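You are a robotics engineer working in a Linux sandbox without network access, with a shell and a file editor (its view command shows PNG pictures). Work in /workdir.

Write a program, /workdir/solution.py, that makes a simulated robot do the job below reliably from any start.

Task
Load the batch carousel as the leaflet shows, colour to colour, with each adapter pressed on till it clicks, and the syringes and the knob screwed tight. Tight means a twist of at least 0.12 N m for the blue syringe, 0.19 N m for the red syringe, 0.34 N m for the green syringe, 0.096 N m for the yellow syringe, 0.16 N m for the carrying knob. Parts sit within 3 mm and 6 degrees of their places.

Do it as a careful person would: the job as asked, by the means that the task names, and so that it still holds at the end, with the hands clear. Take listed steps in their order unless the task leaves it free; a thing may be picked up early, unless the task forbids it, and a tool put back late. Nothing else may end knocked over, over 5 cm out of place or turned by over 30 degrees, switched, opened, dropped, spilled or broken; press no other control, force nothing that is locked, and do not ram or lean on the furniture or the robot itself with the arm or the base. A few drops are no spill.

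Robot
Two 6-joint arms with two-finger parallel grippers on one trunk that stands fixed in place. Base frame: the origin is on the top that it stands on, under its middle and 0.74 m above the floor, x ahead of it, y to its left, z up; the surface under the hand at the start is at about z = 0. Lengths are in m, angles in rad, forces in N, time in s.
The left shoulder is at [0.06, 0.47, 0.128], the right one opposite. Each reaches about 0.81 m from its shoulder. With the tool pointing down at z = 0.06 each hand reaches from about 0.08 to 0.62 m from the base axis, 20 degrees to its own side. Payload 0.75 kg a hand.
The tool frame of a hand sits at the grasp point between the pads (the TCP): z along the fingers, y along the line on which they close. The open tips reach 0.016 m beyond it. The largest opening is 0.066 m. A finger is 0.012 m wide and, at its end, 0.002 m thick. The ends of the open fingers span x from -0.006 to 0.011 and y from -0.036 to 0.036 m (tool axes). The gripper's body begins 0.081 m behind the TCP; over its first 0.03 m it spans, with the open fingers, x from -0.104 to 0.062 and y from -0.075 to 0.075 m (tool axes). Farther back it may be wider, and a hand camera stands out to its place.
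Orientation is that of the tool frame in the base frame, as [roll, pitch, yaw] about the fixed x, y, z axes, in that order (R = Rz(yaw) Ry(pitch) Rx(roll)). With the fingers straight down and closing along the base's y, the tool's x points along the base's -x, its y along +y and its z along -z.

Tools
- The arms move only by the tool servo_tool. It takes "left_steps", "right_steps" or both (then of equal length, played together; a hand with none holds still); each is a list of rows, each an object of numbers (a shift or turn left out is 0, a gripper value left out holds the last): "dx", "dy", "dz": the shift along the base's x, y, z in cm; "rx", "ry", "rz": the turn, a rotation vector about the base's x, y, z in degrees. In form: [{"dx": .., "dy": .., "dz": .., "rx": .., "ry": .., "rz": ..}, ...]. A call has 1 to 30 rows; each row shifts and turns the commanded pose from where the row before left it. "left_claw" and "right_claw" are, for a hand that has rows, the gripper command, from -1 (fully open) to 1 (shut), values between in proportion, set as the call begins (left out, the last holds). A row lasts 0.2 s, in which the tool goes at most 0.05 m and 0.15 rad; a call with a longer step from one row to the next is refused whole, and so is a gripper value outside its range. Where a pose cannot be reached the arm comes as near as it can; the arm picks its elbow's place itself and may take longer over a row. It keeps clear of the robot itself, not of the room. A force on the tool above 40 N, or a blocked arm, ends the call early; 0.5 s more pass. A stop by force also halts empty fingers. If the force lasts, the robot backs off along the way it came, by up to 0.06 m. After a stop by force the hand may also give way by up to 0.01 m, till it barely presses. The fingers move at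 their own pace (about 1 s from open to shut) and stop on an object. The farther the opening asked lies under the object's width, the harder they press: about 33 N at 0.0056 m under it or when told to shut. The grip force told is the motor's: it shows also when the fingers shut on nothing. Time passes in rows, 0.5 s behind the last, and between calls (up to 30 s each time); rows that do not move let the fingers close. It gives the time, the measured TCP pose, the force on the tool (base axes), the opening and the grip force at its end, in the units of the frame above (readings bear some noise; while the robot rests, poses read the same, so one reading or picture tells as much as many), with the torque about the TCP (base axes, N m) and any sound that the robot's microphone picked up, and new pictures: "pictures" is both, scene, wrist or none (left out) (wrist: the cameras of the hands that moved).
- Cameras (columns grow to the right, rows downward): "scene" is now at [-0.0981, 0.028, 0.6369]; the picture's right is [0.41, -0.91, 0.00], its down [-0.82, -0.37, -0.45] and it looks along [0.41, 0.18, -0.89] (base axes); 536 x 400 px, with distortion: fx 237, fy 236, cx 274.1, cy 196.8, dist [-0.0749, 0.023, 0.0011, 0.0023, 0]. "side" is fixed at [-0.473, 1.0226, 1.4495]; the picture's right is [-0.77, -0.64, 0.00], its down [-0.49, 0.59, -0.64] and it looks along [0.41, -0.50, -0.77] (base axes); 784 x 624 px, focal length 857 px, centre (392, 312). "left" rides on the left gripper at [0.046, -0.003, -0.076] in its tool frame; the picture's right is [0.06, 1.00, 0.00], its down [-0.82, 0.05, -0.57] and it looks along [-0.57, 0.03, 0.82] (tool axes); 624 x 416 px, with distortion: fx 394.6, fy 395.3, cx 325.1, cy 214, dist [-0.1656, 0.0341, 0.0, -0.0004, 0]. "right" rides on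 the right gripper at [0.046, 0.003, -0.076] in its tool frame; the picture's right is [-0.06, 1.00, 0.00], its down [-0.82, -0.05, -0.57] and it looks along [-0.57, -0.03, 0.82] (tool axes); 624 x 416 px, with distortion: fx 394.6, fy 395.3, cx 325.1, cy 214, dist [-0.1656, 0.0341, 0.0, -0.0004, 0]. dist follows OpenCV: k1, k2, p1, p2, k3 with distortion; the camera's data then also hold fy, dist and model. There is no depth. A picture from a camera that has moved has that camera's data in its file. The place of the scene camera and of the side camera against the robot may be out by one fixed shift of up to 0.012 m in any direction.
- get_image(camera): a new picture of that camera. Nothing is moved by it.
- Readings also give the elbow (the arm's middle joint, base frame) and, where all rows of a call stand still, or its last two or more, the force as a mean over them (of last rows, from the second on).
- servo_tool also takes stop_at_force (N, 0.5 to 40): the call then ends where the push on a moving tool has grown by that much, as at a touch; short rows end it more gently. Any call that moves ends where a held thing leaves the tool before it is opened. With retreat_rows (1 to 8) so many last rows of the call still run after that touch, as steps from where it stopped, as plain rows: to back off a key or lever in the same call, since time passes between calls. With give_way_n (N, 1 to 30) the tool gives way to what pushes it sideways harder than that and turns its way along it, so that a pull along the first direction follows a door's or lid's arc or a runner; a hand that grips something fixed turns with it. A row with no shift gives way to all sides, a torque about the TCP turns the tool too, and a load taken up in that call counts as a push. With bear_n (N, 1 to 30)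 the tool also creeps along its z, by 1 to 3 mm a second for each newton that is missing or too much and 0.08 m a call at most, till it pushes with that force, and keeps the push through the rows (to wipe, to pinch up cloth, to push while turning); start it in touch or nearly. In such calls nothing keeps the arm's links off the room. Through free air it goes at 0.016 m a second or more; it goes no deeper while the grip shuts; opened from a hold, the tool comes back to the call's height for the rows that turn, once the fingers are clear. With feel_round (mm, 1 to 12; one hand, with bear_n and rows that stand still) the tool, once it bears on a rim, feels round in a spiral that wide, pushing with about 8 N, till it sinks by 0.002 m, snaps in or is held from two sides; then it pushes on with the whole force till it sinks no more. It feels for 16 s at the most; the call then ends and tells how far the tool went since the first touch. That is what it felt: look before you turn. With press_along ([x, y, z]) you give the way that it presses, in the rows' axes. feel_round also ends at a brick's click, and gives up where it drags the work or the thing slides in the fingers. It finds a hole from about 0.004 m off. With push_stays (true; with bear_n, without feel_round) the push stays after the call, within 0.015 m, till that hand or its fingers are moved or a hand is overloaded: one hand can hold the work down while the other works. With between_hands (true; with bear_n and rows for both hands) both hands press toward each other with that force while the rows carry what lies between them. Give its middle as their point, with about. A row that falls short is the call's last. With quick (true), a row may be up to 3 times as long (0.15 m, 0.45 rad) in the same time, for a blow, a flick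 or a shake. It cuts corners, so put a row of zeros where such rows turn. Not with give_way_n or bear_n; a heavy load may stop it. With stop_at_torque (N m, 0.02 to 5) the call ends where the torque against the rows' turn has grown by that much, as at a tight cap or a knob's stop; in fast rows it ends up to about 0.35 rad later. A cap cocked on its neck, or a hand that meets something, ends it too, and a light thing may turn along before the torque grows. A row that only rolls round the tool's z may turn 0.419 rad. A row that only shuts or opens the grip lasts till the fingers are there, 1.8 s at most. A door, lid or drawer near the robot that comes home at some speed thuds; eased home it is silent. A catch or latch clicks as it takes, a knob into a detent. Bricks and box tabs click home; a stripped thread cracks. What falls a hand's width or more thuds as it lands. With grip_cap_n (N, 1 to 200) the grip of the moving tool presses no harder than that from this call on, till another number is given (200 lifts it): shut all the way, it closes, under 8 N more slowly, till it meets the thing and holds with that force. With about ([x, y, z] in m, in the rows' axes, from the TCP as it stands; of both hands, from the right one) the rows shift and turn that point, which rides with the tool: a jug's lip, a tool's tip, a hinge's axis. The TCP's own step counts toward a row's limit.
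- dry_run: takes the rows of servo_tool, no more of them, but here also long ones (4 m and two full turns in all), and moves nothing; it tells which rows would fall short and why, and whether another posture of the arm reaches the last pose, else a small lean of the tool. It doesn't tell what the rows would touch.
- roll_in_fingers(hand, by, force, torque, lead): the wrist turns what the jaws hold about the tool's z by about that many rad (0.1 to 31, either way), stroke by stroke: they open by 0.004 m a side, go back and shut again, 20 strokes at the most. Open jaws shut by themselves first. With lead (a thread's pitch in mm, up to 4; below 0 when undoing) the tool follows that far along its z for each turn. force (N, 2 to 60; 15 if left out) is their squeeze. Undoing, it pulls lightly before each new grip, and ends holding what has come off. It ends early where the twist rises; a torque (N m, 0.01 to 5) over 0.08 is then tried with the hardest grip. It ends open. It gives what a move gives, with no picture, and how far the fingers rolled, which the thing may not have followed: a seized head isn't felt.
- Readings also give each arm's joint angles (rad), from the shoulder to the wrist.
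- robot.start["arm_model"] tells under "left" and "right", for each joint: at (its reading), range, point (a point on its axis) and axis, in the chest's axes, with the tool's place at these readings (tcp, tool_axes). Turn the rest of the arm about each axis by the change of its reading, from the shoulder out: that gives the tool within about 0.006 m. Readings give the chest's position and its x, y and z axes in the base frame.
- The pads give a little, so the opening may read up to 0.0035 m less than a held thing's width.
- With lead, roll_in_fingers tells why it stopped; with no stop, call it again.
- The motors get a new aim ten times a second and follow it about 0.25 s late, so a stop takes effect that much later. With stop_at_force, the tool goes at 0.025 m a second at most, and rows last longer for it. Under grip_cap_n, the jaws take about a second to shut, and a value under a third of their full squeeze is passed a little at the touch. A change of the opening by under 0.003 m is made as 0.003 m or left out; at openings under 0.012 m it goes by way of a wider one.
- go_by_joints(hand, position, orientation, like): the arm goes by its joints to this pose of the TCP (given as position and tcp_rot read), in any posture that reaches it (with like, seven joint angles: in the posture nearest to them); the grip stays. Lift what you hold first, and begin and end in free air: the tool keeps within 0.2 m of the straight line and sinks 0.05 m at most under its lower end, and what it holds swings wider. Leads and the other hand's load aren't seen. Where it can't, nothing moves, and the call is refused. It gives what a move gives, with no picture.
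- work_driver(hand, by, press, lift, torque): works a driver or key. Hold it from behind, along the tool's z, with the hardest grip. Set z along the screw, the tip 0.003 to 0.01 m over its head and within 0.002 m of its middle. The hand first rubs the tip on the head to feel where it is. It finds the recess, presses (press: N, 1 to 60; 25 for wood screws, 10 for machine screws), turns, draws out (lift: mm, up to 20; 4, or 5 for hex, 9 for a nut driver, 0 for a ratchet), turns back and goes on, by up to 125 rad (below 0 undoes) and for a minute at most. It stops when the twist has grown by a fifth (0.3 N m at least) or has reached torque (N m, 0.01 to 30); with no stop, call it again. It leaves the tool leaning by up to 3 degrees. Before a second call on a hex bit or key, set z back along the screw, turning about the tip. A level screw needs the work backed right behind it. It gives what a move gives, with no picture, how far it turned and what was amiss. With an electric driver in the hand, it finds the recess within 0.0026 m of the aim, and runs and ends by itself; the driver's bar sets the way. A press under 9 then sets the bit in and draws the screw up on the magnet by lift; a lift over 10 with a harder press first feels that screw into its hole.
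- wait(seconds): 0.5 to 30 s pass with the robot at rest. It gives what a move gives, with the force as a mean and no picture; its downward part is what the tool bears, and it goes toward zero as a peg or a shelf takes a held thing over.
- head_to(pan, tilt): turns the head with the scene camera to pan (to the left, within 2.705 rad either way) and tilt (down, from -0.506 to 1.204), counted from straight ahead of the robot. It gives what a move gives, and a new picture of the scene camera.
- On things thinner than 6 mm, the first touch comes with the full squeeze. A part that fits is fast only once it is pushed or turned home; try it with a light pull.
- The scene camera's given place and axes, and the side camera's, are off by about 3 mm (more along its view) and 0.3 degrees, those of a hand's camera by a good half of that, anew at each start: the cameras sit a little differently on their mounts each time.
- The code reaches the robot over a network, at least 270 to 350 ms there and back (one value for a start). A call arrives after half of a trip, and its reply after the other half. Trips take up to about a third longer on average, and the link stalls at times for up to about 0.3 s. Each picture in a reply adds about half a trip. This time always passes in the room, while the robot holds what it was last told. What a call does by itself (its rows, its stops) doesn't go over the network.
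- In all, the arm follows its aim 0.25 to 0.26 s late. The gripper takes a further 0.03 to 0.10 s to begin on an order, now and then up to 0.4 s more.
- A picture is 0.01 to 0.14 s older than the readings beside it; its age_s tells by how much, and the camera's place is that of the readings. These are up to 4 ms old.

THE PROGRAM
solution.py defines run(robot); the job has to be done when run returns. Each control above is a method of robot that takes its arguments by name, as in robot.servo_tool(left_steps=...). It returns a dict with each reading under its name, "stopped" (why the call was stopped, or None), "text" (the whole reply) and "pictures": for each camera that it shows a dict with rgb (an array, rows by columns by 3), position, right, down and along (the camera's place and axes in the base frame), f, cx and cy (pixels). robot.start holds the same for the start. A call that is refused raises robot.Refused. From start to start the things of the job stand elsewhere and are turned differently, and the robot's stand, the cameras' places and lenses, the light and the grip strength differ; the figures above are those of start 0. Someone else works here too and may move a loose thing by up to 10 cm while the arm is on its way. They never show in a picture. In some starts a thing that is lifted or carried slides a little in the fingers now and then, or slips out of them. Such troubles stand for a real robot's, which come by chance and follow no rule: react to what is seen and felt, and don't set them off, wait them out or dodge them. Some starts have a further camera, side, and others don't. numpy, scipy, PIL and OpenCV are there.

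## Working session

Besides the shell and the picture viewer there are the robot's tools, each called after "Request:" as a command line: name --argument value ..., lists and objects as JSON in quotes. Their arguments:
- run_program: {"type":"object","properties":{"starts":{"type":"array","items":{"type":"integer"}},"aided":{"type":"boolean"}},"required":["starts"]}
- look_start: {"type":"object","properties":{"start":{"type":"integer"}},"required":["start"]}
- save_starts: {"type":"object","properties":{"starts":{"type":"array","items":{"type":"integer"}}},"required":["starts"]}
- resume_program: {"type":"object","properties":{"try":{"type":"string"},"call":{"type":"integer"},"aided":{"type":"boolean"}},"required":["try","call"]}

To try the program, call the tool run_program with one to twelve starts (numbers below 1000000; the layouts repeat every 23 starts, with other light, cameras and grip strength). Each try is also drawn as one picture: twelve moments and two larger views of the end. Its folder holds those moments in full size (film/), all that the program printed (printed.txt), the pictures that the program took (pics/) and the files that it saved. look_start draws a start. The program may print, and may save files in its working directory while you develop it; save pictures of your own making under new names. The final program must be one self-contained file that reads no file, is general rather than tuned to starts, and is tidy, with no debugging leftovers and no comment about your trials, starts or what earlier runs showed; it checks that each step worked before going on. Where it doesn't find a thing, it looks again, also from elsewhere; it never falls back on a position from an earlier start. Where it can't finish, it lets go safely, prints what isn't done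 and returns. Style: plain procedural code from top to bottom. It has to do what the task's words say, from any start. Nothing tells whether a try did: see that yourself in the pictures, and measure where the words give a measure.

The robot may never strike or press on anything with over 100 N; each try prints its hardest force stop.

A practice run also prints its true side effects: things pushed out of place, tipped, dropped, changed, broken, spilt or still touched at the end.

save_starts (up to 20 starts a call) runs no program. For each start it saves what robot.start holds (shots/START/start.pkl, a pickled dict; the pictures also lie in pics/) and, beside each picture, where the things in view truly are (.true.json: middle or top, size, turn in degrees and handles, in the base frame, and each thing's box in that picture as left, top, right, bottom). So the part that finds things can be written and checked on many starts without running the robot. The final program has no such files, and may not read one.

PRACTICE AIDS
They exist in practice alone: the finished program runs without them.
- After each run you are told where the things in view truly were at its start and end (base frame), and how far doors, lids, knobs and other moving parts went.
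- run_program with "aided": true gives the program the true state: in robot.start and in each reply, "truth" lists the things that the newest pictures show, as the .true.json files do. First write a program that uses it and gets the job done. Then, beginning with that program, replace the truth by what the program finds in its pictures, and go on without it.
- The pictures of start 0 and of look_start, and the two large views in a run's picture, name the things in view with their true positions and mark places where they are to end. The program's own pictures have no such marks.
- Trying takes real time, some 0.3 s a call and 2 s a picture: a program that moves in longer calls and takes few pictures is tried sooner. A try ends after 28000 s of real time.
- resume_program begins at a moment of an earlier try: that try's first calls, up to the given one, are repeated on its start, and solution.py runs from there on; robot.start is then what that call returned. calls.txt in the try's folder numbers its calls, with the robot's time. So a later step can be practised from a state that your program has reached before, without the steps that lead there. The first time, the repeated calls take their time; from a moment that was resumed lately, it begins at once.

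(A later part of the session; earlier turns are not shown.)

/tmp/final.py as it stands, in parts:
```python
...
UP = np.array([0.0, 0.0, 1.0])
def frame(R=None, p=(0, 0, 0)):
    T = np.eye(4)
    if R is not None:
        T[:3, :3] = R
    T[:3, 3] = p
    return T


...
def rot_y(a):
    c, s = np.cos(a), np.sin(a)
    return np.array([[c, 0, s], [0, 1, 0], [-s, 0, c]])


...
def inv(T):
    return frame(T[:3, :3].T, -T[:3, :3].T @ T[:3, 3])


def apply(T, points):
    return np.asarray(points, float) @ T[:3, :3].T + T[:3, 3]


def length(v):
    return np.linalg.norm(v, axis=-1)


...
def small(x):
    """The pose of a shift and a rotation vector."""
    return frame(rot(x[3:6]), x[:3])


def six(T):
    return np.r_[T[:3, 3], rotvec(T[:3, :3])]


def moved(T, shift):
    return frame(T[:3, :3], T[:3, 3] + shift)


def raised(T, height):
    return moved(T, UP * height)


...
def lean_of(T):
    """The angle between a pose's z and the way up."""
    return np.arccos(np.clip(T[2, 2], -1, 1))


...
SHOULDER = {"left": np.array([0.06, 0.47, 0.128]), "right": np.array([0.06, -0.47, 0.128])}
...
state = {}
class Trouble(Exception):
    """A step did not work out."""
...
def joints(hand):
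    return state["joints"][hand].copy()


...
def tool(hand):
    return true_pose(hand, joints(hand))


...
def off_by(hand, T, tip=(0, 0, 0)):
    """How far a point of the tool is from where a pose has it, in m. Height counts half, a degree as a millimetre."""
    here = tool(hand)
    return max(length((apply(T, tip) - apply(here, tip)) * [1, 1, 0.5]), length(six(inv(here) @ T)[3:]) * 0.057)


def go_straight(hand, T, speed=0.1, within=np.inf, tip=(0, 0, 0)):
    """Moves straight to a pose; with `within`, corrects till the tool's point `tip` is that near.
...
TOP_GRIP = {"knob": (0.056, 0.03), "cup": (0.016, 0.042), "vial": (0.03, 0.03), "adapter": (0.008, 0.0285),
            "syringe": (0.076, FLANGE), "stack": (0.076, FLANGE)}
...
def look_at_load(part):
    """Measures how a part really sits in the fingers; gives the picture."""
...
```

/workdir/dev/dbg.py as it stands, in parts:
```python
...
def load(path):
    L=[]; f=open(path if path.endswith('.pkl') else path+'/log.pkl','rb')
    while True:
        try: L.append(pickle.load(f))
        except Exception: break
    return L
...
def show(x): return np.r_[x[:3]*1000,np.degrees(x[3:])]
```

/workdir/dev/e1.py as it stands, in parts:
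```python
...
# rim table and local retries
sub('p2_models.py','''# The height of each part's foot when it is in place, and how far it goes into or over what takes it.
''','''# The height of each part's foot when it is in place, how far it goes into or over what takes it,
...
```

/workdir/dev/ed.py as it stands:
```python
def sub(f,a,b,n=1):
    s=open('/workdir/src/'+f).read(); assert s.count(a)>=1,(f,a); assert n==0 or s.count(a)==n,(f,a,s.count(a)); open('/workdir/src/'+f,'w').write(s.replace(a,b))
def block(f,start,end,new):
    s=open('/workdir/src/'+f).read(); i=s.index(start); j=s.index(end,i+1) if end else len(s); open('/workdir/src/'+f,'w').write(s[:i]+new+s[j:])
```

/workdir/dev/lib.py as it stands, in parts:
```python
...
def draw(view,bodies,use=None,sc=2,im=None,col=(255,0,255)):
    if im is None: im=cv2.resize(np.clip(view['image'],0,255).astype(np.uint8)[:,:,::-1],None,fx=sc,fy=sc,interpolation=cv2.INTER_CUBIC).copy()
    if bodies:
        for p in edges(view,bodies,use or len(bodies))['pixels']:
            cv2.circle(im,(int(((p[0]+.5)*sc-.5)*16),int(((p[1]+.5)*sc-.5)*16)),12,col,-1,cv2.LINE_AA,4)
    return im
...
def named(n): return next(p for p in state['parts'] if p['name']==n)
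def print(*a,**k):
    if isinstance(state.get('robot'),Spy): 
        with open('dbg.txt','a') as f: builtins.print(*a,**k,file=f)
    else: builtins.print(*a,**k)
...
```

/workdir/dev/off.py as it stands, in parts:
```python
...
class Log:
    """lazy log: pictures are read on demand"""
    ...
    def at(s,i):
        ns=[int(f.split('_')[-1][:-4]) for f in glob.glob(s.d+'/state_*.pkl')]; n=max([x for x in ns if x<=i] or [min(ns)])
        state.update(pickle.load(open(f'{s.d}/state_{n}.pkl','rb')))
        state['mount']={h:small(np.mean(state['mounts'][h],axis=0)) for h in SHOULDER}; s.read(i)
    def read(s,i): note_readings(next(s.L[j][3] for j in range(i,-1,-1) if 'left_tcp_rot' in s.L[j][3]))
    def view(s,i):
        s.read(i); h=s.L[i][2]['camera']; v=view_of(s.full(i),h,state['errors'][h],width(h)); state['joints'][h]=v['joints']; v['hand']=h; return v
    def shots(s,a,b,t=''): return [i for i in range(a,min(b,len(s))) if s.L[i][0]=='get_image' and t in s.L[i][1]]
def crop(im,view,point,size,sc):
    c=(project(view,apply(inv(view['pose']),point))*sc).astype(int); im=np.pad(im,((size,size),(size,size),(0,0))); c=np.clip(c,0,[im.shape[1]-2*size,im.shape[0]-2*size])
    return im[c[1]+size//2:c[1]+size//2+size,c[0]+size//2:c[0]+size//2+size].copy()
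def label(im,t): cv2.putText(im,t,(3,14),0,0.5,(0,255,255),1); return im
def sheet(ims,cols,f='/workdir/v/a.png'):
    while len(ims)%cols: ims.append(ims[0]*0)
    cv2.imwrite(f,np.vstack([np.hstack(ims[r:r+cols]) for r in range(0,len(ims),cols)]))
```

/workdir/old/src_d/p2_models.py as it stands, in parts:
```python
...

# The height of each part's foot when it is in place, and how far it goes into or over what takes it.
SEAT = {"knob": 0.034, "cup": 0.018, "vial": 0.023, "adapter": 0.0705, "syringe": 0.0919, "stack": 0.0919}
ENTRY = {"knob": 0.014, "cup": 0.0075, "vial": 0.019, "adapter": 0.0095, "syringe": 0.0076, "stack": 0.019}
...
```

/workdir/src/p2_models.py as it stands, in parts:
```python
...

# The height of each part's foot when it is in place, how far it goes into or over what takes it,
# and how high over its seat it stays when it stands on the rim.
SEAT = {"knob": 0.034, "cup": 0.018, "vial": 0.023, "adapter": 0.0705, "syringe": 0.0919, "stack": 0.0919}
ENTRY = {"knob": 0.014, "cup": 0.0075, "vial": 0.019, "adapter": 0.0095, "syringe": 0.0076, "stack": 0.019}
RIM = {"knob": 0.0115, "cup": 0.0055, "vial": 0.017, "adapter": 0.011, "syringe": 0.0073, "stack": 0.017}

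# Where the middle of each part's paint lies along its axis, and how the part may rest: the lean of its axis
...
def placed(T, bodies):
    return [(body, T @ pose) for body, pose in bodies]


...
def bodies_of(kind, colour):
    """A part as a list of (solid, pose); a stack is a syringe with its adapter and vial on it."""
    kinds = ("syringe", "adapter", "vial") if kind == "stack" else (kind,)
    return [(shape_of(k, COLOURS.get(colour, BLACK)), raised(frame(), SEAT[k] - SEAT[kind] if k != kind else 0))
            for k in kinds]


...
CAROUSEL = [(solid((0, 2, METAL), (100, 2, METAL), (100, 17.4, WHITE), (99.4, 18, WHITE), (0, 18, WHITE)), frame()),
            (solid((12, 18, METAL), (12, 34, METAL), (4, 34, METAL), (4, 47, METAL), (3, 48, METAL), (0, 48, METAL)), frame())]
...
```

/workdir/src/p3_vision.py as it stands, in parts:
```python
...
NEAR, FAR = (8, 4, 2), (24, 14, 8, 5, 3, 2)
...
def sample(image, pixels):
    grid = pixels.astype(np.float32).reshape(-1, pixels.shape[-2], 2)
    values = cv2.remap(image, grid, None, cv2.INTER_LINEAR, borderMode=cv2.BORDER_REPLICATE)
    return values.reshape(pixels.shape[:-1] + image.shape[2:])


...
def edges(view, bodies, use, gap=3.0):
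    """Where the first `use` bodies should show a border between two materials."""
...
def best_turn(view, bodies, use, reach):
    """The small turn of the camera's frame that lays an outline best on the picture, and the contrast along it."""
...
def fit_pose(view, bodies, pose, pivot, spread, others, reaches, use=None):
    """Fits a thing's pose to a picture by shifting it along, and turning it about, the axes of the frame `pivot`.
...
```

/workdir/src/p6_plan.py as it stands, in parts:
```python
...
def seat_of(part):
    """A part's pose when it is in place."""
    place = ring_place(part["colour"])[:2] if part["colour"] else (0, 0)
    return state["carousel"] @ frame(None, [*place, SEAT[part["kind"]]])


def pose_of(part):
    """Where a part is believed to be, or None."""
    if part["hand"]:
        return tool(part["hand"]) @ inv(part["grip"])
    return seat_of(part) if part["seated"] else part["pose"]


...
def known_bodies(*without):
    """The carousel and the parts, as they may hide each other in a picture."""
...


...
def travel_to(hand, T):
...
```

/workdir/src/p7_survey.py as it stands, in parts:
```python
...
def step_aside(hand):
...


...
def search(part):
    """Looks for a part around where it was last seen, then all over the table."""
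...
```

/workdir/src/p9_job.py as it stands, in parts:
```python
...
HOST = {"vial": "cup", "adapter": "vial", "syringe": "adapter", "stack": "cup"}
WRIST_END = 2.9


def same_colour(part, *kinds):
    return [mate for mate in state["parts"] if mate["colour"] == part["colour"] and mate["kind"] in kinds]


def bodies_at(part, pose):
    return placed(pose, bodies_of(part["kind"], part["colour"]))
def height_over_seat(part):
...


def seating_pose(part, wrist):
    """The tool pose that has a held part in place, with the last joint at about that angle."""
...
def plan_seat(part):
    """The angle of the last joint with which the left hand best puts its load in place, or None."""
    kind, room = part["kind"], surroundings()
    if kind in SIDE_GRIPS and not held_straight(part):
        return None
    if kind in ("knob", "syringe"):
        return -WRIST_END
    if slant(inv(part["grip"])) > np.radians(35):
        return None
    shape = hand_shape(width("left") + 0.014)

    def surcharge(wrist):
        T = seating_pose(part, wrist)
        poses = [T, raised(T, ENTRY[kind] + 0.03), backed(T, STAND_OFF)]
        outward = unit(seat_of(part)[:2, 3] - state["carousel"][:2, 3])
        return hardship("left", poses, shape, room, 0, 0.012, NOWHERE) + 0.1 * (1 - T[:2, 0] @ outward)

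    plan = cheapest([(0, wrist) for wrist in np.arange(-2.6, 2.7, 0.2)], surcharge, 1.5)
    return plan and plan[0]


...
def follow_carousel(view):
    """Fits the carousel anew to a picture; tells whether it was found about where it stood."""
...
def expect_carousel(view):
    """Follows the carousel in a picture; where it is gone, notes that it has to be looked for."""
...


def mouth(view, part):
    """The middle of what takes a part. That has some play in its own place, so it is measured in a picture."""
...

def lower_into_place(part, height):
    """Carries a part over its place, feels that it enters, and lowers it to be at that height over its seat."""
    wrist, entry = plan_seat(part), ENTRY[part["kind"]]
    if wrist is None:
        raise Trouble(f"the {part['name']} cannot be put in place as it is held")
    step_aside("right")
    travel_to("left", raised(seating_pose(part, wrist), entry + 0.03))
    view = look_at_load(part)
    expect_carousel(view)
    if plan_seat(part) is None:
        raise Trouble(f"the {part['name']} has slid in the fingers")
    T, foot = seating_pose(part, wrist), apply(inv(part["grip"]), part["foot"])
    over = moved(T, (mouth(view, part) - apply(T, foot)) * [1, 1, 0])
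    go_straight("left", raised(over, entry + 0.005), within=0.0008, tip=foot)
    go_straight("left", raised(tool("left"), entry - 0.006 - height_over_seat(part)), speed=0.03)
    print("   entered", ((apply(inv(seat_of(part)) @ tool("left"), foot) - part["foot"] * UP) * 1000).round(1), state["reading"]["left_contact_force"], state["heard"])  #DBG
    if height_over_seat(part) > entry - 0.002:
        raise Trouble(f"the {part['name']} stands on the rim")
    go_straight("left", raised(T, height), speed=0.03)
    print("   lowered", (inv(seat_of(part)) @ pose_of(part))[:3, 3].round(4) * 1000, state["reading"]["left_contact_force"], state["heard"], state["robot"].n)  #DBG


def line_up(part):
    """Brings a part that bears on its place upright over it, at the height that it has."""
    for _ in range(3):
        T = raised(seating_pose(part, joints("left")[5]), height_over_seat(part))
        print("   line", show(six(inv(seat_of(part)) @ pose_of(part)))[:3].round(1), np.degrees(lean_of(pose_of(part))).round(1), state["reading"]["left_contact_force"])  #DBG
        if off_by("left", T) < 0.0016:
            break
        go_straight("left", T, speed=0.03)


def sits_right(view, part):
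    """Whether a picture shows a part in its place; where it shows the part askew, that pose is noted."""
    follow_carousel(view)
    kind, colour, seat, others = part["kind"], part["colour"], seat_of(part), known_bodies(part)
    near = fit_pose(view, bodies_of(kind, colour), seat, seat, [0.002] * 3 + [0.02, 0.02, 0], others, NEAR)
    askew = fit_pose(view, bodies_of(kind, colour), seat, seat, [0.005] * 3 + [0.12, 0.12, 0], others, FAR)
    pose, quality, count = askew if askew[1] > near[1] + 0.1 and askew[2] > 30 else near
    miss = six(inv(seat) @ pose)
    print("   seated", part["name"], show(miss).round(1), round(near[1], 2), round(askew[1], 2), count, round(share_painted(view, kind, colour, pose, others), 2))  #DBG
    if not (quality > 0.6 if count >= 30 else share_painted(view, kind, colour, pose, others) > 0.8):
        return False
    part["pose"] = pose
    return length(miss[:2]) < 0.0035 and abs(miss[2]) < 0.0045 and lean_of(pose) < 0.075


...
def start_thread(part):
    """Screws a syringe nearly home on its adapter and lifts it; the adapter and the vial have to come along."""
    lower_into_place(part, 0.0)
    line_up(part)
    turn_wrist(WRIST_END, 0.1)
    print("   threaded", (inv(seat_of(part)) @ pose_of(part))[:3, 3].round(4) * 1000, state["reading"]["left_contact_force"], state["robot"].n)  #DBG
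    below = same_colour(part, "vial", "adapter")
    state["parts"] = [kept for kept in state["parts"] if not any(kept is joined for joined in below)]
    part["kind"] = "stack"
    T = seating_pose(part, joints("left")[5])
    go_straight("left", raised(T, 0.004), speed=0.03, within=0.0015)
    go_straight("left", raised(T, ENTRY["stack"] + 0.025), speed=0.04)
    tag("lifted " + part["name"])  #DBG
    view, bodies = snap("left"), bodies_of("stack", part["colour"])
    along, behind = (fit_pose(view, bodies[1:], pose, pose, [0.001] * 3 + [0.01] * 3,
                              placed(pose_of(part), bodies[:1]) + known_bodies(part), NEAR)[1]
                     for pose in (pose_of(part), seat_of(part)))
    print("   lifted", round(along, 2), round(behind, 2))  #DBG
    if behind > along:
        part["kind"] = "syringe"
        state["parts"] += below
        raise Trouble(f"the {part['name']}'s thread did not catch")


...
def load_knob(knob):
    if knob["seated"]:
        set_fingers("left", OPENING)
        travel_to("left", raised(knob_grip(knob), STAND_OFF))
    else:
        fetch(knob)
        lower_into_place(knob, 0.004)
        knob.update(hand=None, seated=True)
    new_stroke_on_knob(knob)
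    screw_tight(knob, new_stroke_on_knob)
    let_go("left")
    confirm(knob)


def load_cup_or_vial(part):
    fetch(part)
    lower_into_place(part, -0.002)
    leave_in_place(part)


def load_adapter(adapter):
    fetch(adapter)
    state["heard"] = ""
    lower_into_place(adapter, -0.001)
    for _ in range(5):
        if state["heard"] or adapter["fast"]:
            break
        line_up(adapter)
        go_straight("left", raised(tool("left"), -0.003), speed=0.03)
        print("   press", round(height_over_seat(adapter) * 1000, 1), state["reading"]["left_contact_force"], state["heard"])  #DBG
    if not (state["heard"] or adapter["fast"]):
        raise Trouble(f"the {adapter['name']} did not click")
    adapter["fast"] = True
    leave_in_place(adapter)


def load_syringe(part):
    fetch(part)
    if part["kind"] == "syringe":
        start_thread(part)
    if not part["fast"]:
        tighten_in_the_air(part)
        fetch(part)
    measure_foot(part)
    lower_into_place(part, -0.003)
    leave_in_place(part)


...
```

```bash
cd /workdir; cat > dev/v2.py <<'E'
import re,glob,collections,numpy as np
D=collections.defaultdict(list)
for f in sorted(glob.glob('/workdir/runs/03[56]_start*/dbg.txt')):
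    L=open(f).read().split('\n')
    for i,l in enumerate(L):
        m=re.match(r'(\w+ \w+|knob) (\d+) \d+$',l)
        if m: cur=m.group(1).split()[-1]
        if l.startswith('   foot at'): cur='stack'
        if l.startswith('   entered'): D[cur].append(float(re.search(r'\[(.*?)\]',l).group(1).split()[2]))
for k,v in D.items(): print(k,sorted(v))
E
python3 dev/v2.py; grep -hv "^   " runs/036_start*/dbg.txt | grep -vE "^(\w+ \w+|knob) [0-9]+ [0-9]+$|^calib|^missing" | sed -E 's/(red|green|blue|yellow) //g' | cut -c1-90 | sort | uniq -c | sort -rn
```

```text
knob [7.0, 7.4, 7.8, 7.9, 8.1, 8.5, 9.0, 9.4, 9.5, 9.6, 10.5, 12.5, 12.5, 12.6, 12.6, 12.6, 12.7, 12.7, 12.8, 12.8, 12.8, 12.9, 13.2]
cup [0.3, 0.8, 1.2, 1.3, 1.3, 1.3, 1.4, 1.4, 1.5, 1.5, 1.5, 1.6, 1.6, 1.6, 1.6, 1.6, 1.8, 1.9, 1.9, 1.9, 2.1, 2.1, 2.1, 2.4, 2.4, 2.5, 2.5, 2.6, 2.6, 2.7, 2.8, 2.8, 2.8, 2.9, 2.9, 3.0, 3.1, 3.3, 3.3, 3.4, 3.8, 3.9, 4.0, 4.1, 4.4, 4.5, 5.1, 5.4]
vial [11.1, 12.4, 12.6, 12.6, 12.6, 12.8, 12.8, 12.8, 12.9, 12.9, 13.3, 13.3, 13.4, 13.4, 13.4, 13.5, 13.5, 13.5, 13.6, 13.6, 13.6, 13.6, 13.7, 13.7, 13.7, 14.1, 14.1, 14.1, 14.2, 14.2, 14.3, 14.4, 14.4, 14.4, 14.4, 14.5, 14.5, 14.5, 14.6, 14.6, 14.8, 14.9, 14.9, 15.0, 15.0, 15.0, 15.0, 15.1, 15.8]
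adapter [6.7, 6.7, 6.8, 6.8, 6.9, 7.0, 7.0, 7.0, 7.0, 7.1, 7.1, 7.1, 7.1, 7.1, 7.1, 7.1, 7.2, 7.2, 7.2, 7.3, 7.3, 7.3, 7.3, 7.3, 7.3, 7.3, 7.3, 7.3, 7.3, 7.4, 7.4, 7.4, 7.4, 7.4, 7.4, 7.4, 7.4, 7.5, 7.5, 7.5, 7.5, 7.5, 7.5, 7.5, 7.5, 7.5, 7.5, 7.5, 7.6, 7.6, 7.6, 7.6, 7.7, 7.7, 7.7, 7.7, 7.7, 7.8, 7.8, 7.8, 7.8, 7.8, 7.9, 7.9, 7.9, 8.0, 8.0, 8.0, 8.1, 8.1, 8.2, 8.2, 8.3, 8.5, 8.8, 9.1, 9.4, 9.5]
syringe [4.8, 4.8, 5.0, 5.0, 5.0, 5.0, 5.1, 5.1, 5.2, 5.2, 5.2, 5.2, 5.3, 5.3, 5.3, 5.3, 5.3, 5.3, 5.3, 5.4, 5.4, 5.4, 5.4, 5.4, 5.4, 5.4, 5.4, 5.4, 5.4, 5.5, 5.5, 5.5, 5.5, 5.6, 5.6, 5.7, 6.1, 6.2, 6.4, 9.5, 12.1]
stack [9.5, 11.7, 11.8, 11.8, 12.0, 12.1, 12.2, 12.5, 12.5, 12.5, 12.6, 12.7, 12.7, 12.8, 13.1, 13.3, 13.4, 13.5, 13.6, 13.7, 13.7, 13.7, 13.8, 13.9, 14.0, 14.1, 14.1, 14.1, 14.1, 14.5, 14.5, 14.6, 14.7, 15.0]
     36 the adapter stands on the rim
     18 the knob could not be approached
     12 the knob stands on the rim
     11 the left hand does not see the syringe in the right hand
     10 no way to grip the adapter
      8 the adapter could not be approached
      7 the knob could not be gripped as needed
      6 the syringe stands on the rim
      5 The carousel is loaded.
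      3 the syringe could not be gripped as needed
      3 the right hand does not see the syringe in the left hand
      2 the cup is not seen in its place
      2 the cup has moved
      2 Not done: adapter, syringe
      1 the syringe has slid in the fingers
      1 the right arm was stopped: stopped in row 6 (right hand): the held thing left the tool; th
      1 the left arm was stopped: stopped in row 7 (left hand): the held thing left the tool; the 
      1 the knob has slid in the fingers
```

```bash
cd /workdir/dev; cat > v3.py <<'E'
from off import *
ims=[]
for s in (47,58,60,64,46,51):
    L=Log(f'036_start{s}'); I=L.shots(60,900,'stroke')
    for i in (I[0],I[3]):
        L.at(i); v=L.view(i); k=named('knob'); k.update(hand=None,seated=True); B=bodies_of('knob',None)
        import io,contextlib
        with contextlib.redirect_stdout(io.StringIO()): follow_carousel(v); follow_carousel(v)
        T=tool('left'); best=None
        for h in (0,0.002,0.004,0.006):
            P=raised(seat_of(k),h); f=fit_pose(v,B,P,T@frame(None,UP*0.008),[0.002]*3+[0.008,0.008,0.004],placed(state['carousel'],CAROUSEL),NEAR)
            if best is None or f[1]>best[1]: best=f
        P,q,c=best; d=P[:3,3]-seat_of(k)[:3,3]; d2=apply(P,UP*0.06)-seat_of(k)[:3,3]-UP*0.06
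        print(s,i,'foot in tool axes',(d@T[:3,:3]*1000).round(1),'head',(d2@T[:3,:3]*1000).round(1),round(q,2),c)
        if len(ims)<4 and i==I[0]: ims.append(crop(draw(v,placed(inv(v['pose']),placed(P,B)+placed(state['carousel'],CAROUSEL)),sc=2.5),v,apply(P,UP*0.03),500,2.5))
sheet(ims,4)
E
python3 v3.py; cat /tmp/r1.txt /tmp/r2.txt
```

```text
47 136 foot in tool axes [-0.  -0.3 -6.3] head [ 0.  -0.3 -6.3] 0.9 149
47 176 foot in tool axes [-0.1 -0.3 -3.2] head [-0.1 -0.3 -3.2] 0.92 160
58 173 foot in tool axes [-0.  -0.3 -6.9] head [ 0.1 -0.1 -6.9] 0.88 172
58 209 foot in tool axes [-0.2 -0.2 -3. ] head [-0.2 -0.1 -3. ] 0.92 171
60 110 foot in tool axes [ 0.1 -0.5 -6.9] head [ 0.2 -0.4 -6.9] 0.83 172
60 144 foot in tool axes [ 0.1 -0.5 -3.4] head [ 0.1 -0.4 -3.4] 0.9 173
64 112 foot in tool axes [-0.1 -0.1 -6.8] head [ 0.1 -0.1 -6.8] 0.88 174
64 150 foot in tool axes [ 0.1 -0.3 -3.5] head [ 0.1 -0.2 -3.5] 0.91 176
46 108 foot in tool axes [-0.4  0.3 -6.4] head [-0.3  0.4 -6.4] 0.77 171
46 141 foot in tool axes [-0.4  0.1 -3.1] head [-0.2  0.3 -3.1] 0.75 170
51 435 foot in tool axes [-0.3  0.2 -6.7] head [-0.1 -0.1 -6.7] 0.85 174
51 467 foot in tool axes [-0.1 -0.  -3.4] head [-0.   0.  -3.4] 0.86 173
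/workdir/runs/036_start47 174 off 0
/workdir/runs/036_start60 199 off 0
/workdir/runs/036_start62 291 off 1
/workdir/runs/036_start58 177 off 0
```

View /workdir/v/a.png

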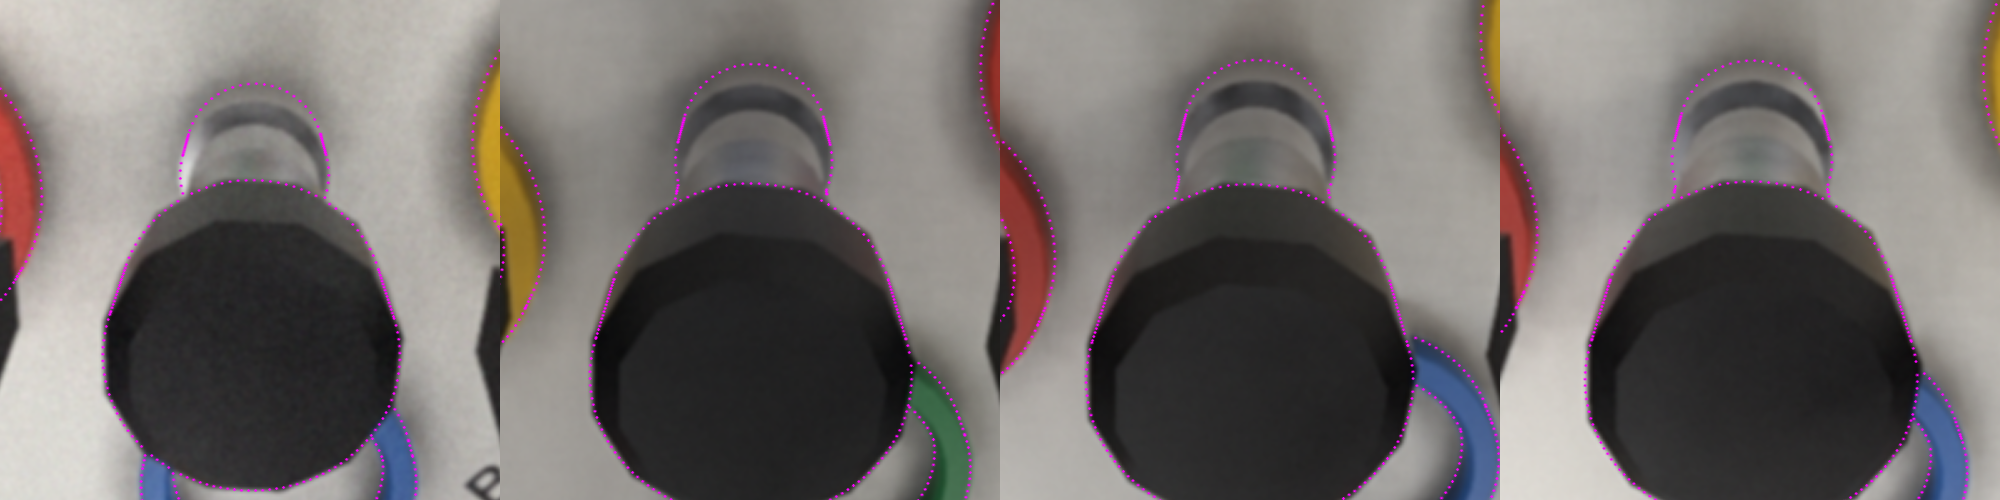

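```bash
cd /workdir/dev; cat > e2.py <<'E'
from ed import *
sub('p2_models.py','''# The height of each part's foot when it is in place, how far it goes into or over what takes it,
# and how high over its seat it stays when it stands on the rim.
''','''# The height of each part's foot when it is in place, and how far it goes into or over what takes it.
''')
sub('p2_models.py','''RIM = {"knob": 0.0115, "cup": 0.0055, "vial": 0.017, "adapter": 0.011, "syringe": 0.0073, "stack": 0.017}
''','')
sub('p9_job.py','''WRIST_END = 2.9
''','''WRIST_END = 2.9

# A part that stays this high over its seat stands on the rim. For the others, the click or a lift tells.
RIM = {"knob": 0.0115, "cup": 0.006, "vial": 0.017, "stack": 0.017}

# Where a part's foot is aimed till it enters, in mm along the tool's x and y.
AIMS = [(0, 0), (1.5, 0), (-1.5, 0), (0.7, 1.3), (-0.7, -1.3), (-0.7, 1.3), (0.7, -1.3)]
''')
sub('p9_job.py','''    if kind in ("knob", "syringe"):
        return -WRIST_END
''','''    if kind in ("knob", "syringe"):
        return -np.pi / 2 if kind == "knob" else -WRIST_END
''')
block('p9_job.py','def lower_into_place','def line_up','''def enter(part):
    """Carries a part over its place and lowers it till it is felt to go in."""
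    wrist, entry = plan_seat(part), ENTRY[part["kind"]]
    if wrist is None:
        raise Trouble(f"the {part['name']} cannot be put in place as it is held")
    step_aside("right")
    travel_to("left", raised(seating_pose(part, wrist), entry + 0.03))
    for aim in AIMS:
        view = look_at_load(part)
        expect_carousel(view)
        if plan_seat(part) is None:
            raise Trouble(f"the {part['name']} has slid in the fingers")
        T, foot = seating_pose(part, wrist), apply(inv(part["grip"]), part["foot"])
        over = moved(T, (mouth(view, part) - apply(T, foot) + T[:3, :2] @ aim / 1000) * [1, 1, 0])
        go_straight("left", raised(over, entry + 0.005), within=0.0008, tip=foot)
        go_straight("left", raised(tool("left"), entry - 0.006 - height_over_seat(part)), speed=0.03)
        print("   entered", ((apply(inv(seat_of(part)) @ tool("left"), foot) - part["foot"] * UP) * 1000).round(1), state["reading"]["left_contact_force"], aim)  #DBG
        if height_over_seat(part) < RIM.get(part["kind"], np.inf):
            return
        go_straight("left", raised(tool("left"), 0.03), speed=0.05)
    raise Trouble(f"the {part['name']} stands on the rim")


def sink_to(part, height):
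    """Moves a part that has entered its place to be upright at that height over its seat."""
    go_straight("left", raised(seating_pose(part, joints("left")[5]), height), speed=0.03)
    print("   lowered", (inv(seat_of(part)) @ pose_of(part))[:3, 3].round(4) * 1000, np.degrees(lean_of(pose_of(part))).round(1), state["reading"]["left_contact_force"], state["heard"], state["robot"].n)  #DBG


''')
block('p9_job.py','def line_up','def sits_right','''def line_up(part):
    """Brings a part that bears on its place upright over it, at the height that it has."""
    for _ in range(3):
        height = height_over_seat(part)
        if off_by("left", raised(seating_pose(part, joints("left")[5]), height)) < 0.0016:
            break
        sink_to(part, height)


''')
sub('p9_job.py','''    lower_into_place(part, 0.0)
''','''    enter(part)
    sink_to(part, height_over_seat(part) - 0.005)
''')
sub('p9_job.py','''        lower_into_place(knob, 0.004)
''','''        enter(knob)
        sink_to(knob, 0.004)
''')
sub('p9_job.py','''    lower_into_place(part, -0.002)
''','''    enter(part)
    sink_to(part, -0.002)
''')
sub('p9_job.py','''    lower_into_place(adapter, -0.001)
''','''    enter(adapter)
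    sink_to(adapter, max(height_over_seat(adapter) - 0.009, -0.001))
''')
sub('p9_job.py','''    lower_into_place(part, -0.003)
''','''    enter(part)
    sink_to(part, -0.003)
''')
E
python3 e2.py; sleep 240; cat /tmp/r1.txt /tmp/r2.txt
```

```text
/workdir/runs/036_start47 174 off 0
/workdir/runs/036_start60 199 off 0
/workdir/runs/036_start64 207 off 0
/workdir/runs/036_start62 291 off 1
/workdir/runs/036_start58 177 off 0
/workdir/runs/036_start65 194 off 0
```

```bash
cd /workdir/dev; cat >> off.py <<'E'
def cases(d,t,pick=lambda i,tag:True):
    L=Log(d); B=pickle.load(open(L.d+'/before.pkl','rb')); L.at(70)
    for i,(tg,S) in sorted(B.items()):
        if tg.startswith(t) and L[i][1]==tg and pick(i,tg):
            state.update(S); state['mount']={h:small(np.mean(state['mounts'][h],axis=0)) for h in SHOULDER}
            yield i,tg,L.view(i)
E
cat > v4.py <<'E'
from off import *
ims=[]
for s,I in ((47,(867,871)),(60,(995,996,997,998,999,1000)),(64,range(1110,1145)),(62,range(983,1010))):
  for i,tg,v in cases(f'036_start{s}','held',lambda i,t:i in I):
    part=named(tg[5:]); hand=part['hand']; B=bodies_of(part['kind'],part['colour']); P=pose_of(part)
    pivot,others=tool(hand)@frame(None,UP*0.008),known_bodies(part)
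    kept=fit_pose(v,B,P,pivot,[0.002]*3+[0.008,0.008,0.004],others,NEAR); slid=fit_pose(v,B,P,pivot,[0.004,0.002,0.004,0.01,0.08,0.01],others,FAR)
    im=draw(v,placed(inv(v['pose'])@P,B),sc=1); im=draw(v,placed(inv(v['pose'])@slid[0],B),sc=1,im=im,col=(0,255,0))
    ims.append(label(im,f'{s} {i} {hand} {kept[1]:.2f} {slid[1]:.2f}'))
print(len(ims)); sheet(ims[:12],3)
E
python3 v4.py
```

```text
11
```

View /workdir/v/a.png

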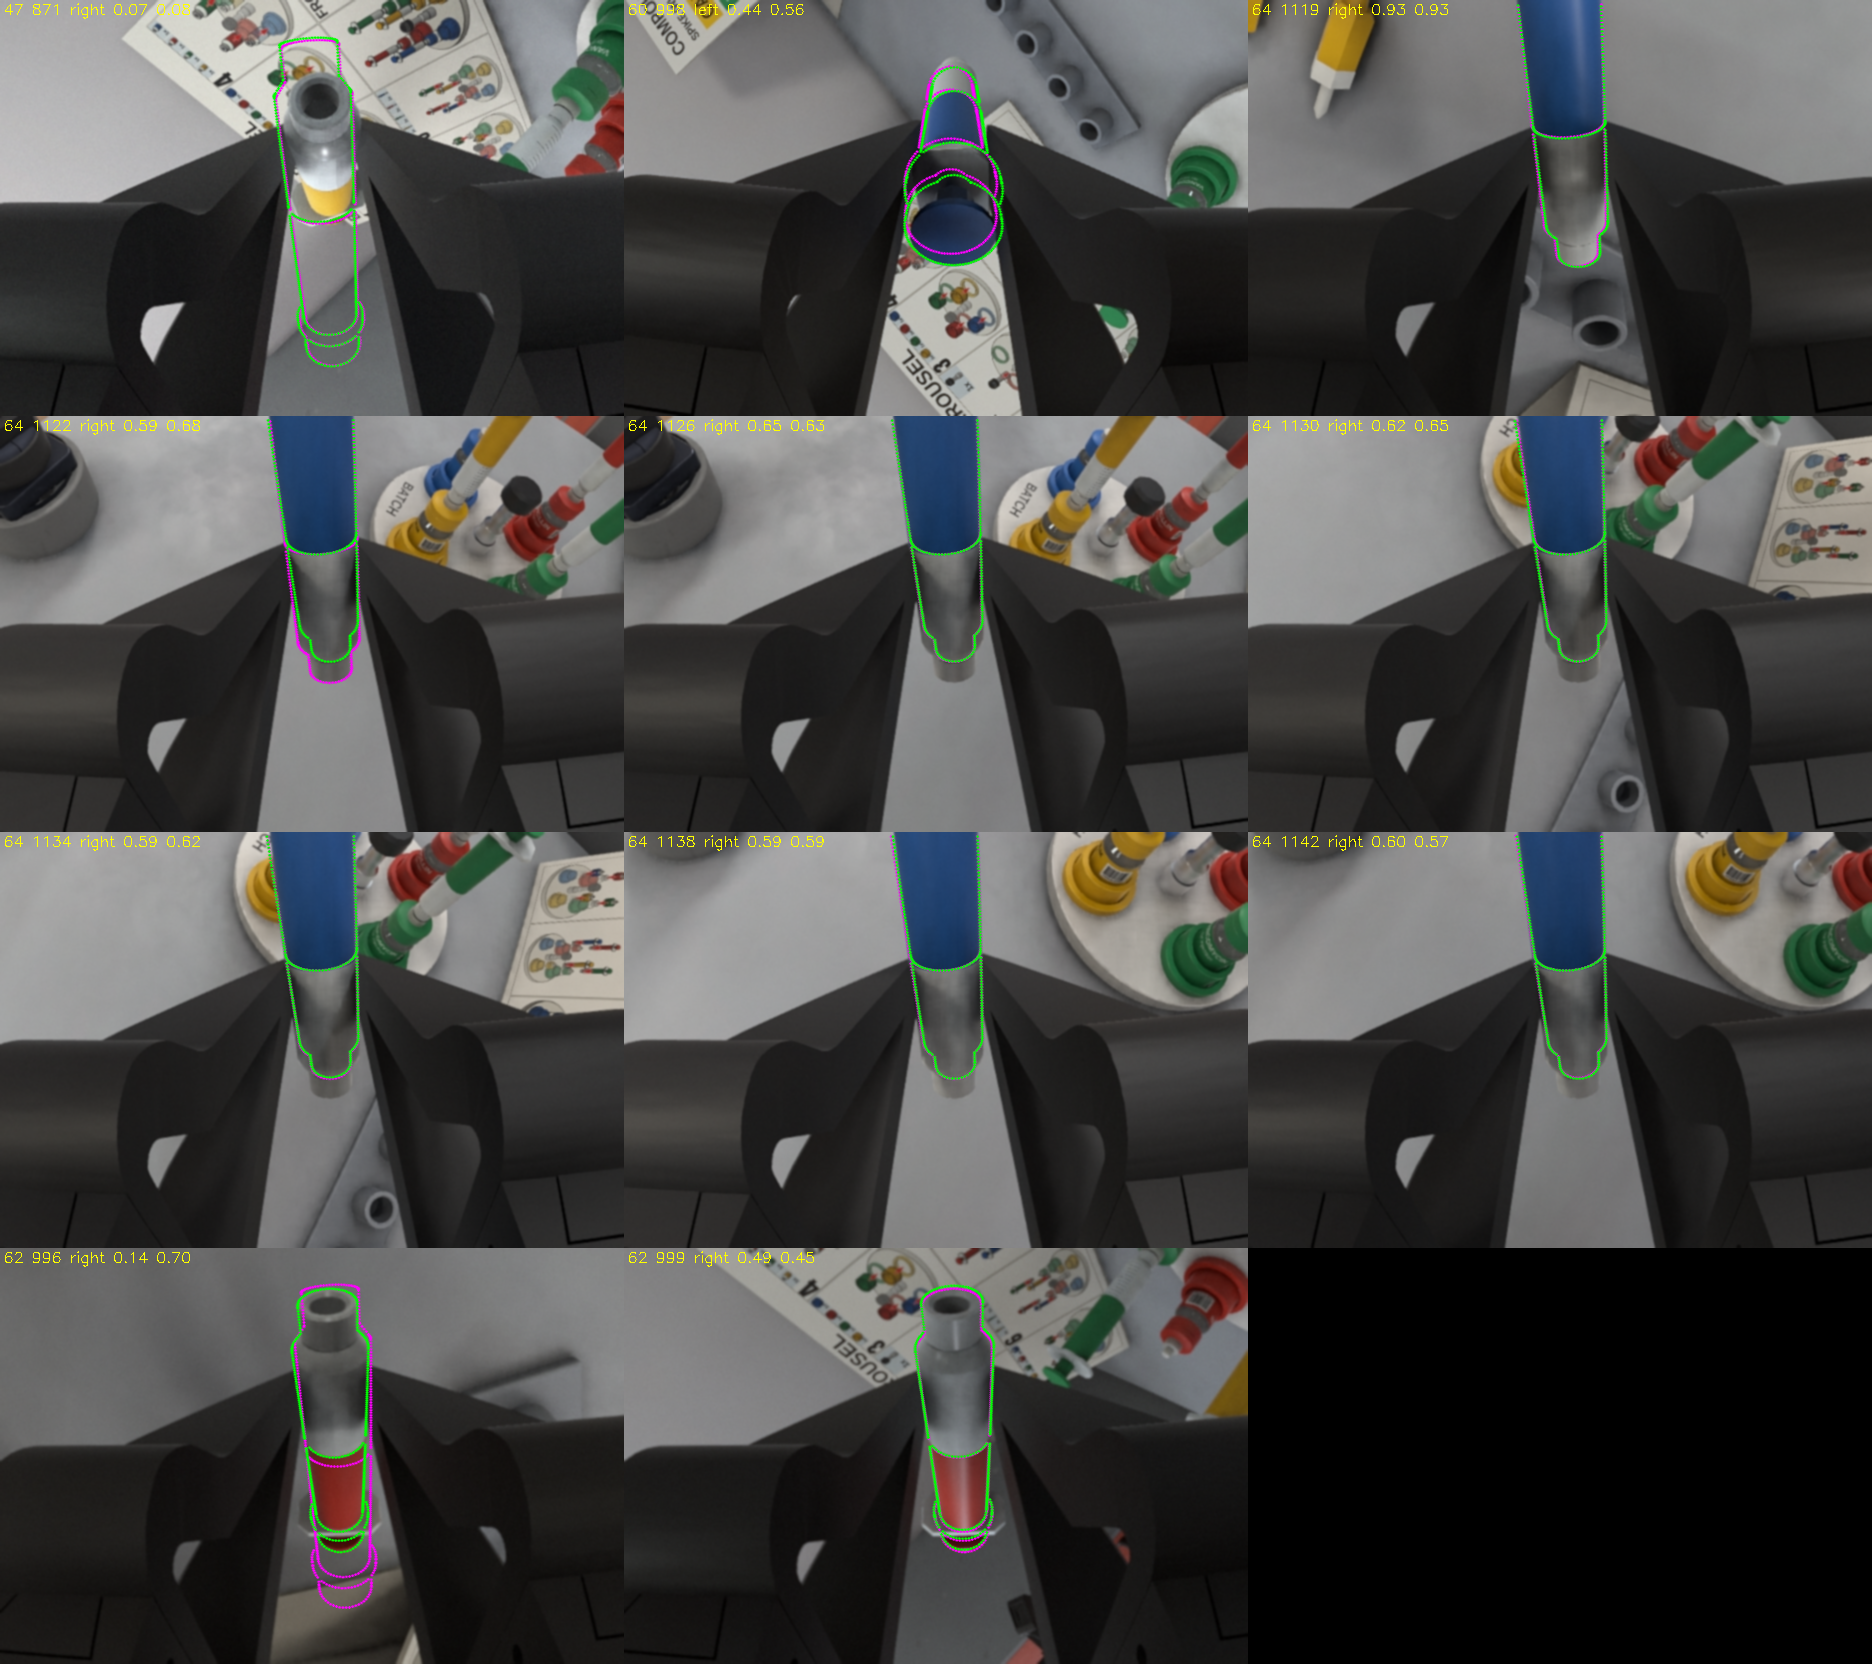

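```bash
cd /workdir/dev; cat /tmp/r1.txt /tmp/r2.txt | wc -l; cat > v5.py <<'E'
from off import *
def contrast_of(view,bodies,pose,others):
    camera=inv(view['pose']); edge=edges(view,placed(camera@pose,bodies)+placed(camera,others),len(bodies))
    if len(edge['owner'])<8: return 0
    half=1.5*edge['normal']; px=edge['pixels'][None]
    rise=((sample(view['image'],px+half)-sample(view['image'],px-half))*edge['contrast']).sum(2)[0]
    rise=np.clip(np.where(edge['signed'],rise,0.3*np.abs(rise)),-40,40); ok=sample(view['free'],px)[0]>3
    return (rise*ok).sum()/max(ok.sum(),1)
SW=np.radians([0]+[s*a for a in (3,6,10,15,21,28,36,45,55,65,75,90) for s in (1,-1)])
out=[]
for s in sys.argv[1:]:
  for i,tg,v in cases(f'036_start{s}','held',lambda i,t:'syr' in t or 'knob' in t or i%3==0):
    part=named(tg[5:]); hand=part['hand']; B=bodies_of(part['kind'],part['colour']); P=pose_of(part); cam=inv(v['pose'])
    pivot,others=tool(hand)@frame(None,UP*0.008),known_bodies(part)
    fits=[fit_pose(v,B,P,pivot,[0.002]*3+[0.008,0.008,0.004],others,NEAR),fit_pose(v,B,P,pivot,[0.004,0.002,0.004,0.01,0.08,0.01],others,FAR)]
    G=[]
    for a in SW:
        Q=pivot@frame(rot_y(a))@inv(pivot)@P; turn,c=best_turn(v,placed(cam@Q,B),len(B),15)
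        p=apply(cam,pivot[:3,3]); G.append((c,moved(Q,v['pose'][:3,:3]@(apply(turn,p)-p))))
    for c,Q in sorted(G,key=lambda g:-g[0])[:4]:
        fits.append(fit_pose(v,B,Q,pivot,[0.003,0.002,0.003,0.008,0.04,0.008],others,(14,8,4,2)))
    out.append((s,i,tg,hand,part['kind'],inv(pivot)@P,[(inv(pivot)@f[0],f[1],f[2],contrast_of(v,B,f[0],others)) for f in fits]))
  pickle.dump([o for o in out if o[0]==s],open(f'/tmp/held_{s}.pkl','wb'))
E
export OMP_NUM_THREADS=1 OPENBLAS_NUM_THREADS=1; time python3 v5.py 47 60 64 62; cat > v6.py <<'E'
from off import *
for s in sys.argv[1:]:
  for s,i,tg,hand,kind,P,F in pickle.load(open(f'/tmp/held_{s}.pkl','rb')):
    ends=[[0,0,0],UP*TOP_GRIP[kind][0]]; d=lambda A,B: length(apply(A,ends)-apply(B,ends)).max()*1000
    b=max(range(len(F)),key=lambda j:F[j][3]); old=1 if F[1][1]>F[0][1]+.08 else 0
    if (d(F[b][0],F[0][0])>2 and F[b][3]>F[0][3]*1.05) or d(F[old][0],F[0][0])>2:
        f=lambda j: f'{show(six(F[j][0]@inv(P)))[[0,1,2,4]].round().astype(int)} q{F[j][1]:.2f} n{F[j][2]} c{F[j][3]:.0f}'
        print(s,i,tg[5:9],kind[:3],hand[0],'kept',f(0),'| old',f(1) if old else '-','| best',f(b))
E
python3 v6.py 47 60 64 62
```

```text
7
47 82 knob kno r kept [0 0 0 0] q0.71 n185 c21 | old - | best [ 1  0 -3  5] q0.59 n174 c25
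47 93 knob kno l kept [1 1 1 0] q0.68 n131 c26 | old - | best [  3   1  -2 -15] q0.83 n82 c37
47 95 knob kno l kept [0 0 0 0] q0.87 n113 c31 | old - | best [ 2  0 -2 -9] q0.77 n92 c35
47 101 knob kno l kept [0 0 0 0] q0.95 n113 c31 | old - | best [  1   0  -1 -10] q0.82 n90 c36
47 103 knob kno l kept [0 0 0 0] q0.92 n113 c31 | old - | best [  1   0  -1 -10] q0.81 n91 c35
47 110 knob kno l kept [0 0 0 0] q0.84 n111 c31 | old - | best [ 1  0 -1 -9] q0.82 n88 c36
47 112 knob kno l kept [0 0 0 0] q0.90 n110 c31 | old - | best [ 1  0 -1 -9] q0.86 n85 c36
47 122 knob kno l kept [0 0 0 0] q0.75 n113 c30 | old [ 0  0  0 -2] q0.89 n109 c33 | best [ 1  0 -1 -9] q0.86 n88 c36
47 124 knob kno l kept [0 0 4 0] q0.89 n103 c32 | old - | best [ 1  0  3 -7] q0.94 n99 c37
47 761 red  syr r kept [0 0 0 0] q0.58 n279 c21 | old - | best [-2  0  3 -2] q0.56 n281 c23
47 868 yell syr r kept [1 0 0 0] q0.10 n339 c2 | old - | best [ 0  1  7 46] q0.83 n180 c27
47 871 yell syr r kept [0 0 1 0] q0.07 n328 c-0 | old - | best [ 2  1  4 46] q0.54 n147 c18
47 875 yell syr r kept [-1  0  2  0] q0.09 n319 c1 | old - | best [ 2  1  4 46] q0.54 n146 c17
47 879 yell syr r kept [-1 -1  1  0] q0.09 n324 c1 | old - | best [ 3  1  3 46] q0.56 n146 c21
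47 883 yell syr r kept [0 0 1 0] q0.07 n323 c-0 | old - | best [ 3  1  3 46] q0.55 n146 c20
47 887 yell syr r kept [0 0 0 0] q0.08 n315 c0 | old - | best [ 2  1  5 46] q0.58 n186 c22
47 891 yell syr r kept [0 0 0 0] q0.08 n311 c0 | old - | best [ 2  1  5 46] q0.58 n185 c21
47 895 yell syr r kept [1 0 0 0] q0.06 n327 c1 | old - | best [ 2  1  4 46] q0.61 n148 c21
47 899 yell syr r kept [1 0 0 0] q0.05 n321 c0 | old - | best [ 2  1  5 46] q0.61 n140 c19
47 903 yell syr r kept [0 0 2 0] q0.07 n311 c1 | old - | best [ 1  1  7 46] q0.67 n134 c23
47 907 yell syr r kept [1 0 0 0] q0.07 n308 c0 | old - | best [ 1  1  7 46] q0.69 n135 c23
47 911 yell syr r kept [0 0 2 0] q0.09 n312 c2 | old - | best [ 1  1  7 46] q0.70 n140 c27
47 915 yell syr r kept [0 0 2 0] q0.08 n309 c2 | old - | best [ 1  1  7 46] q0.69 n137 c24
47 919 yell syr r kept [1 0 1 0] q0.09 n326 c-1 | old - | best [ 3  1  3 46] q0.60 n149 c20
47 923 yell syr r kept [ 1 -1  0  0] q0.11 n334 c-0 | old - | best [ 3  1  3 46] q0.59 n150 c19
47 927 yell syr r kept [0 0 1 0] q0.05 n300 c1 | old - | best [ 1  1  7 46] q0.72 n137 c24
60 100 knob kno l kept [1 0 0 0] q0.83 n132 c26 | old - | best [  2  -1  -2 -28] q0.69 n75 c35
60 639 gree syr r kept [0 1 0 0] q0.62 n305 c9 | old - | best [-2  2 -2 65] q0.56 n43 c21
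60 642 gree syr r kept [0 0 0 0] q0.61 n308 c10 | old - | best [-3  1 -2 65] q0.46 n41 c18
60 781 yell syr r kept [0 0 0 0] q0.59 n294 c16 | old - | best [-2  0  3 -2] q0.45 n295 c19
60 998 blue syr l kept [0 1 0 0] q0.44 n174 c12 | old [ 1  1 -5  0] q0.56 n172 c16 | best [-5  1  3  6] q0.65 n203 c17
60 1006 blue syr l kept [ 1 -1 -1  0] q0.29 n142 c10 | old [ 0  0 -2 -5] q0.58 n125 c14 | best [-6  0  6  0] q0.71 n144 c17
60 1011 blue syr l kept [0 0 0 0] q0.60 n138 c21 | old - | best [-7  0 10  6] q0.88 n155 c26
60 1015 blue syr l kept [0 0 0 0] q0.62 n138 c19 | old - | best [-6  0  9  6] q0.89 n152 c25
60 1019 blue syr l kept [0 0 0 0] q0.54 n134 c17 | old - | best [-1 -1  3  2] q0.47 n146 c20
60 1023 blue syr l kept [0 0 0 0] q0.55 n130 c16 | old - | best [-6  0  9  6] q0.77 n144 c22
60 1027 blue syr l kept [ 0  0 -1  0] q0.63 n136 c20 | old - | best [-6  0  9  6] q0.90 n148 c26
60 1031 blue syr l kept [0 0 0 0] q0.64 n136 c20 | old - | best [-7  0 10  6] q0.90 n148 c26
60 1035 blue syr l kept [0 0 0 0] q0.53 n137 c17 | old - | best [-7  1 10  6] q0.88 n154 c23
60 1046 blue syr r kept [ 0  0 -1  0] q0.45 n146 c10 | old [ 0  0 -2 -2] q0.55 n142 c10 | best [1 0 2 8] q0.42 n141 c11
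60 1050 blue syr r kept [0 0 0 0] q0.55 n143 c8 | old - | best [2 0 3 8] q0.46 n139 c11
64 86 knob kno r kept [0 0 0 0] q0.78 n191 c22 | old - | best [ 1  0 -2  1] q0.75 n189 c25
64 98 knob kno l kept [1 1 0 0] q0.88 n133 c28 | old - | best [ 2  0 -2 -9] q0.82 n103 c34
64 100 knob kno l kept [0 0 0 0] q0.85 n120 c30 | old - | best [ 1  0 -1 -9] q0.82 n97 c36
64 974 red  syr r kept [0 0 1 0] q0.70 n166 c20 | old - | best [ 0  0 -1 -4] q0.65 n170 c22
64 1122 blue syr r kept [0 0 0 0] q0.59 n152 c1 | old [ 0  0  5 10] q0.68 n138 c17 | best [ 0  0  5 10] q0.68 n138 c17
64 1164 blue syr l kept [ 2 -1 -3  0] q0.61 n170 c13 | old - | best [ 1 -1 -1  2] q0.70 n174 c14
64 1189 blue syr r kept [ 1  0 -1  0] q0.54 n228 c13 | old [ 1  0 -4  2] q0.71 n226 c16 | best [ 1  0 -4  2] q0.71 n226 c16
64 1193 blue syr r kept [0 0 0 0] q0.57 n294 c10 | old - | best [-2  1 -2 55] q0.60 n40 c19
62 336 gree cup l kept [0 0 0 0] q0.93 n56 c21 | old - | best [-2 -1  0 15] q0.88 n60 c24
62 718 gree syr l kept [0 0 0 0] q0.28 n169 c5 | old [-3 -1  0  3] q0.63 n180 c11 | best [-3 -1  0  3] q0.63 n179 c11
62 733 gree syr r kept [0 0 0 0] q0.57 n247 c10 | old - | best [-3  0 -2 65] q0.51 n35 c15
62 737 gree syr r kept [0 0 0 0] q0.67 n249 c15 | old - | best [-3  0 -2 65] q0.50 n34 c20
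62 894 yell syr r kept [0 0 0 0] q0.58 n296 c17 | old - | best [-2  0  3 -2] q0.48 n304 c21
62 996 red  syr r kept [1 0 3 0] q0.14 n301 c4 | old [-1 -1  4 18] q0.70 n288 c19 | best [-1 -1  4 18] q0.69 n288 c19
62 1261 blue syr l kept [0 0 0 0] q0.60 n160 c8 | old - | best [ 1  0  4 10] q0.61 n142 c15
62 1568 blue syr l kept [0 0 0 0] q0.71 n163 c10 | old - | best [ 1  0  4 10] q0.55 n151 c16
62 1718 blue syr l kept [0 0 0 0] q0.68 n160 c9 | old - | best [ 1  0  4 10] q0.56 n151 c16
62 1869 blue syr l kept [ 0 -1  0  0] q0.67 n172 c11 | old - | best [ 0 -1  5 10] q0.56 n156 c16
62 2021 blue syr l kept [0 0 0 0] q0.71 n168 c11 | old - | best [ 0  0  5 10] q0.57 n159 c17
62 2172 blue syr l kept [0 0 0 0] q0.65 n161 c11 | old - | best [ 0  0  4 10] q0.58 n157 c17
62 2327 blue syr l kept [0 0 0 0] q0.71 n154 c10 | old - | best [ 1  0  4 10] q0.55 n147 c15
62 2483 blue syr l kept [-1  0  0  0] q0.71 n166 c12 | old - | best [ 0  0  4 10] q0.59 n157 c17
62 2630 blue syr l kept [0 0 0 0] q0.68 n174 c11 | old - | best [ 1  0  4 10] q0.58 n151 c15
real	4m6.165s
user	2m27.763s
sys	0m0.488s
```

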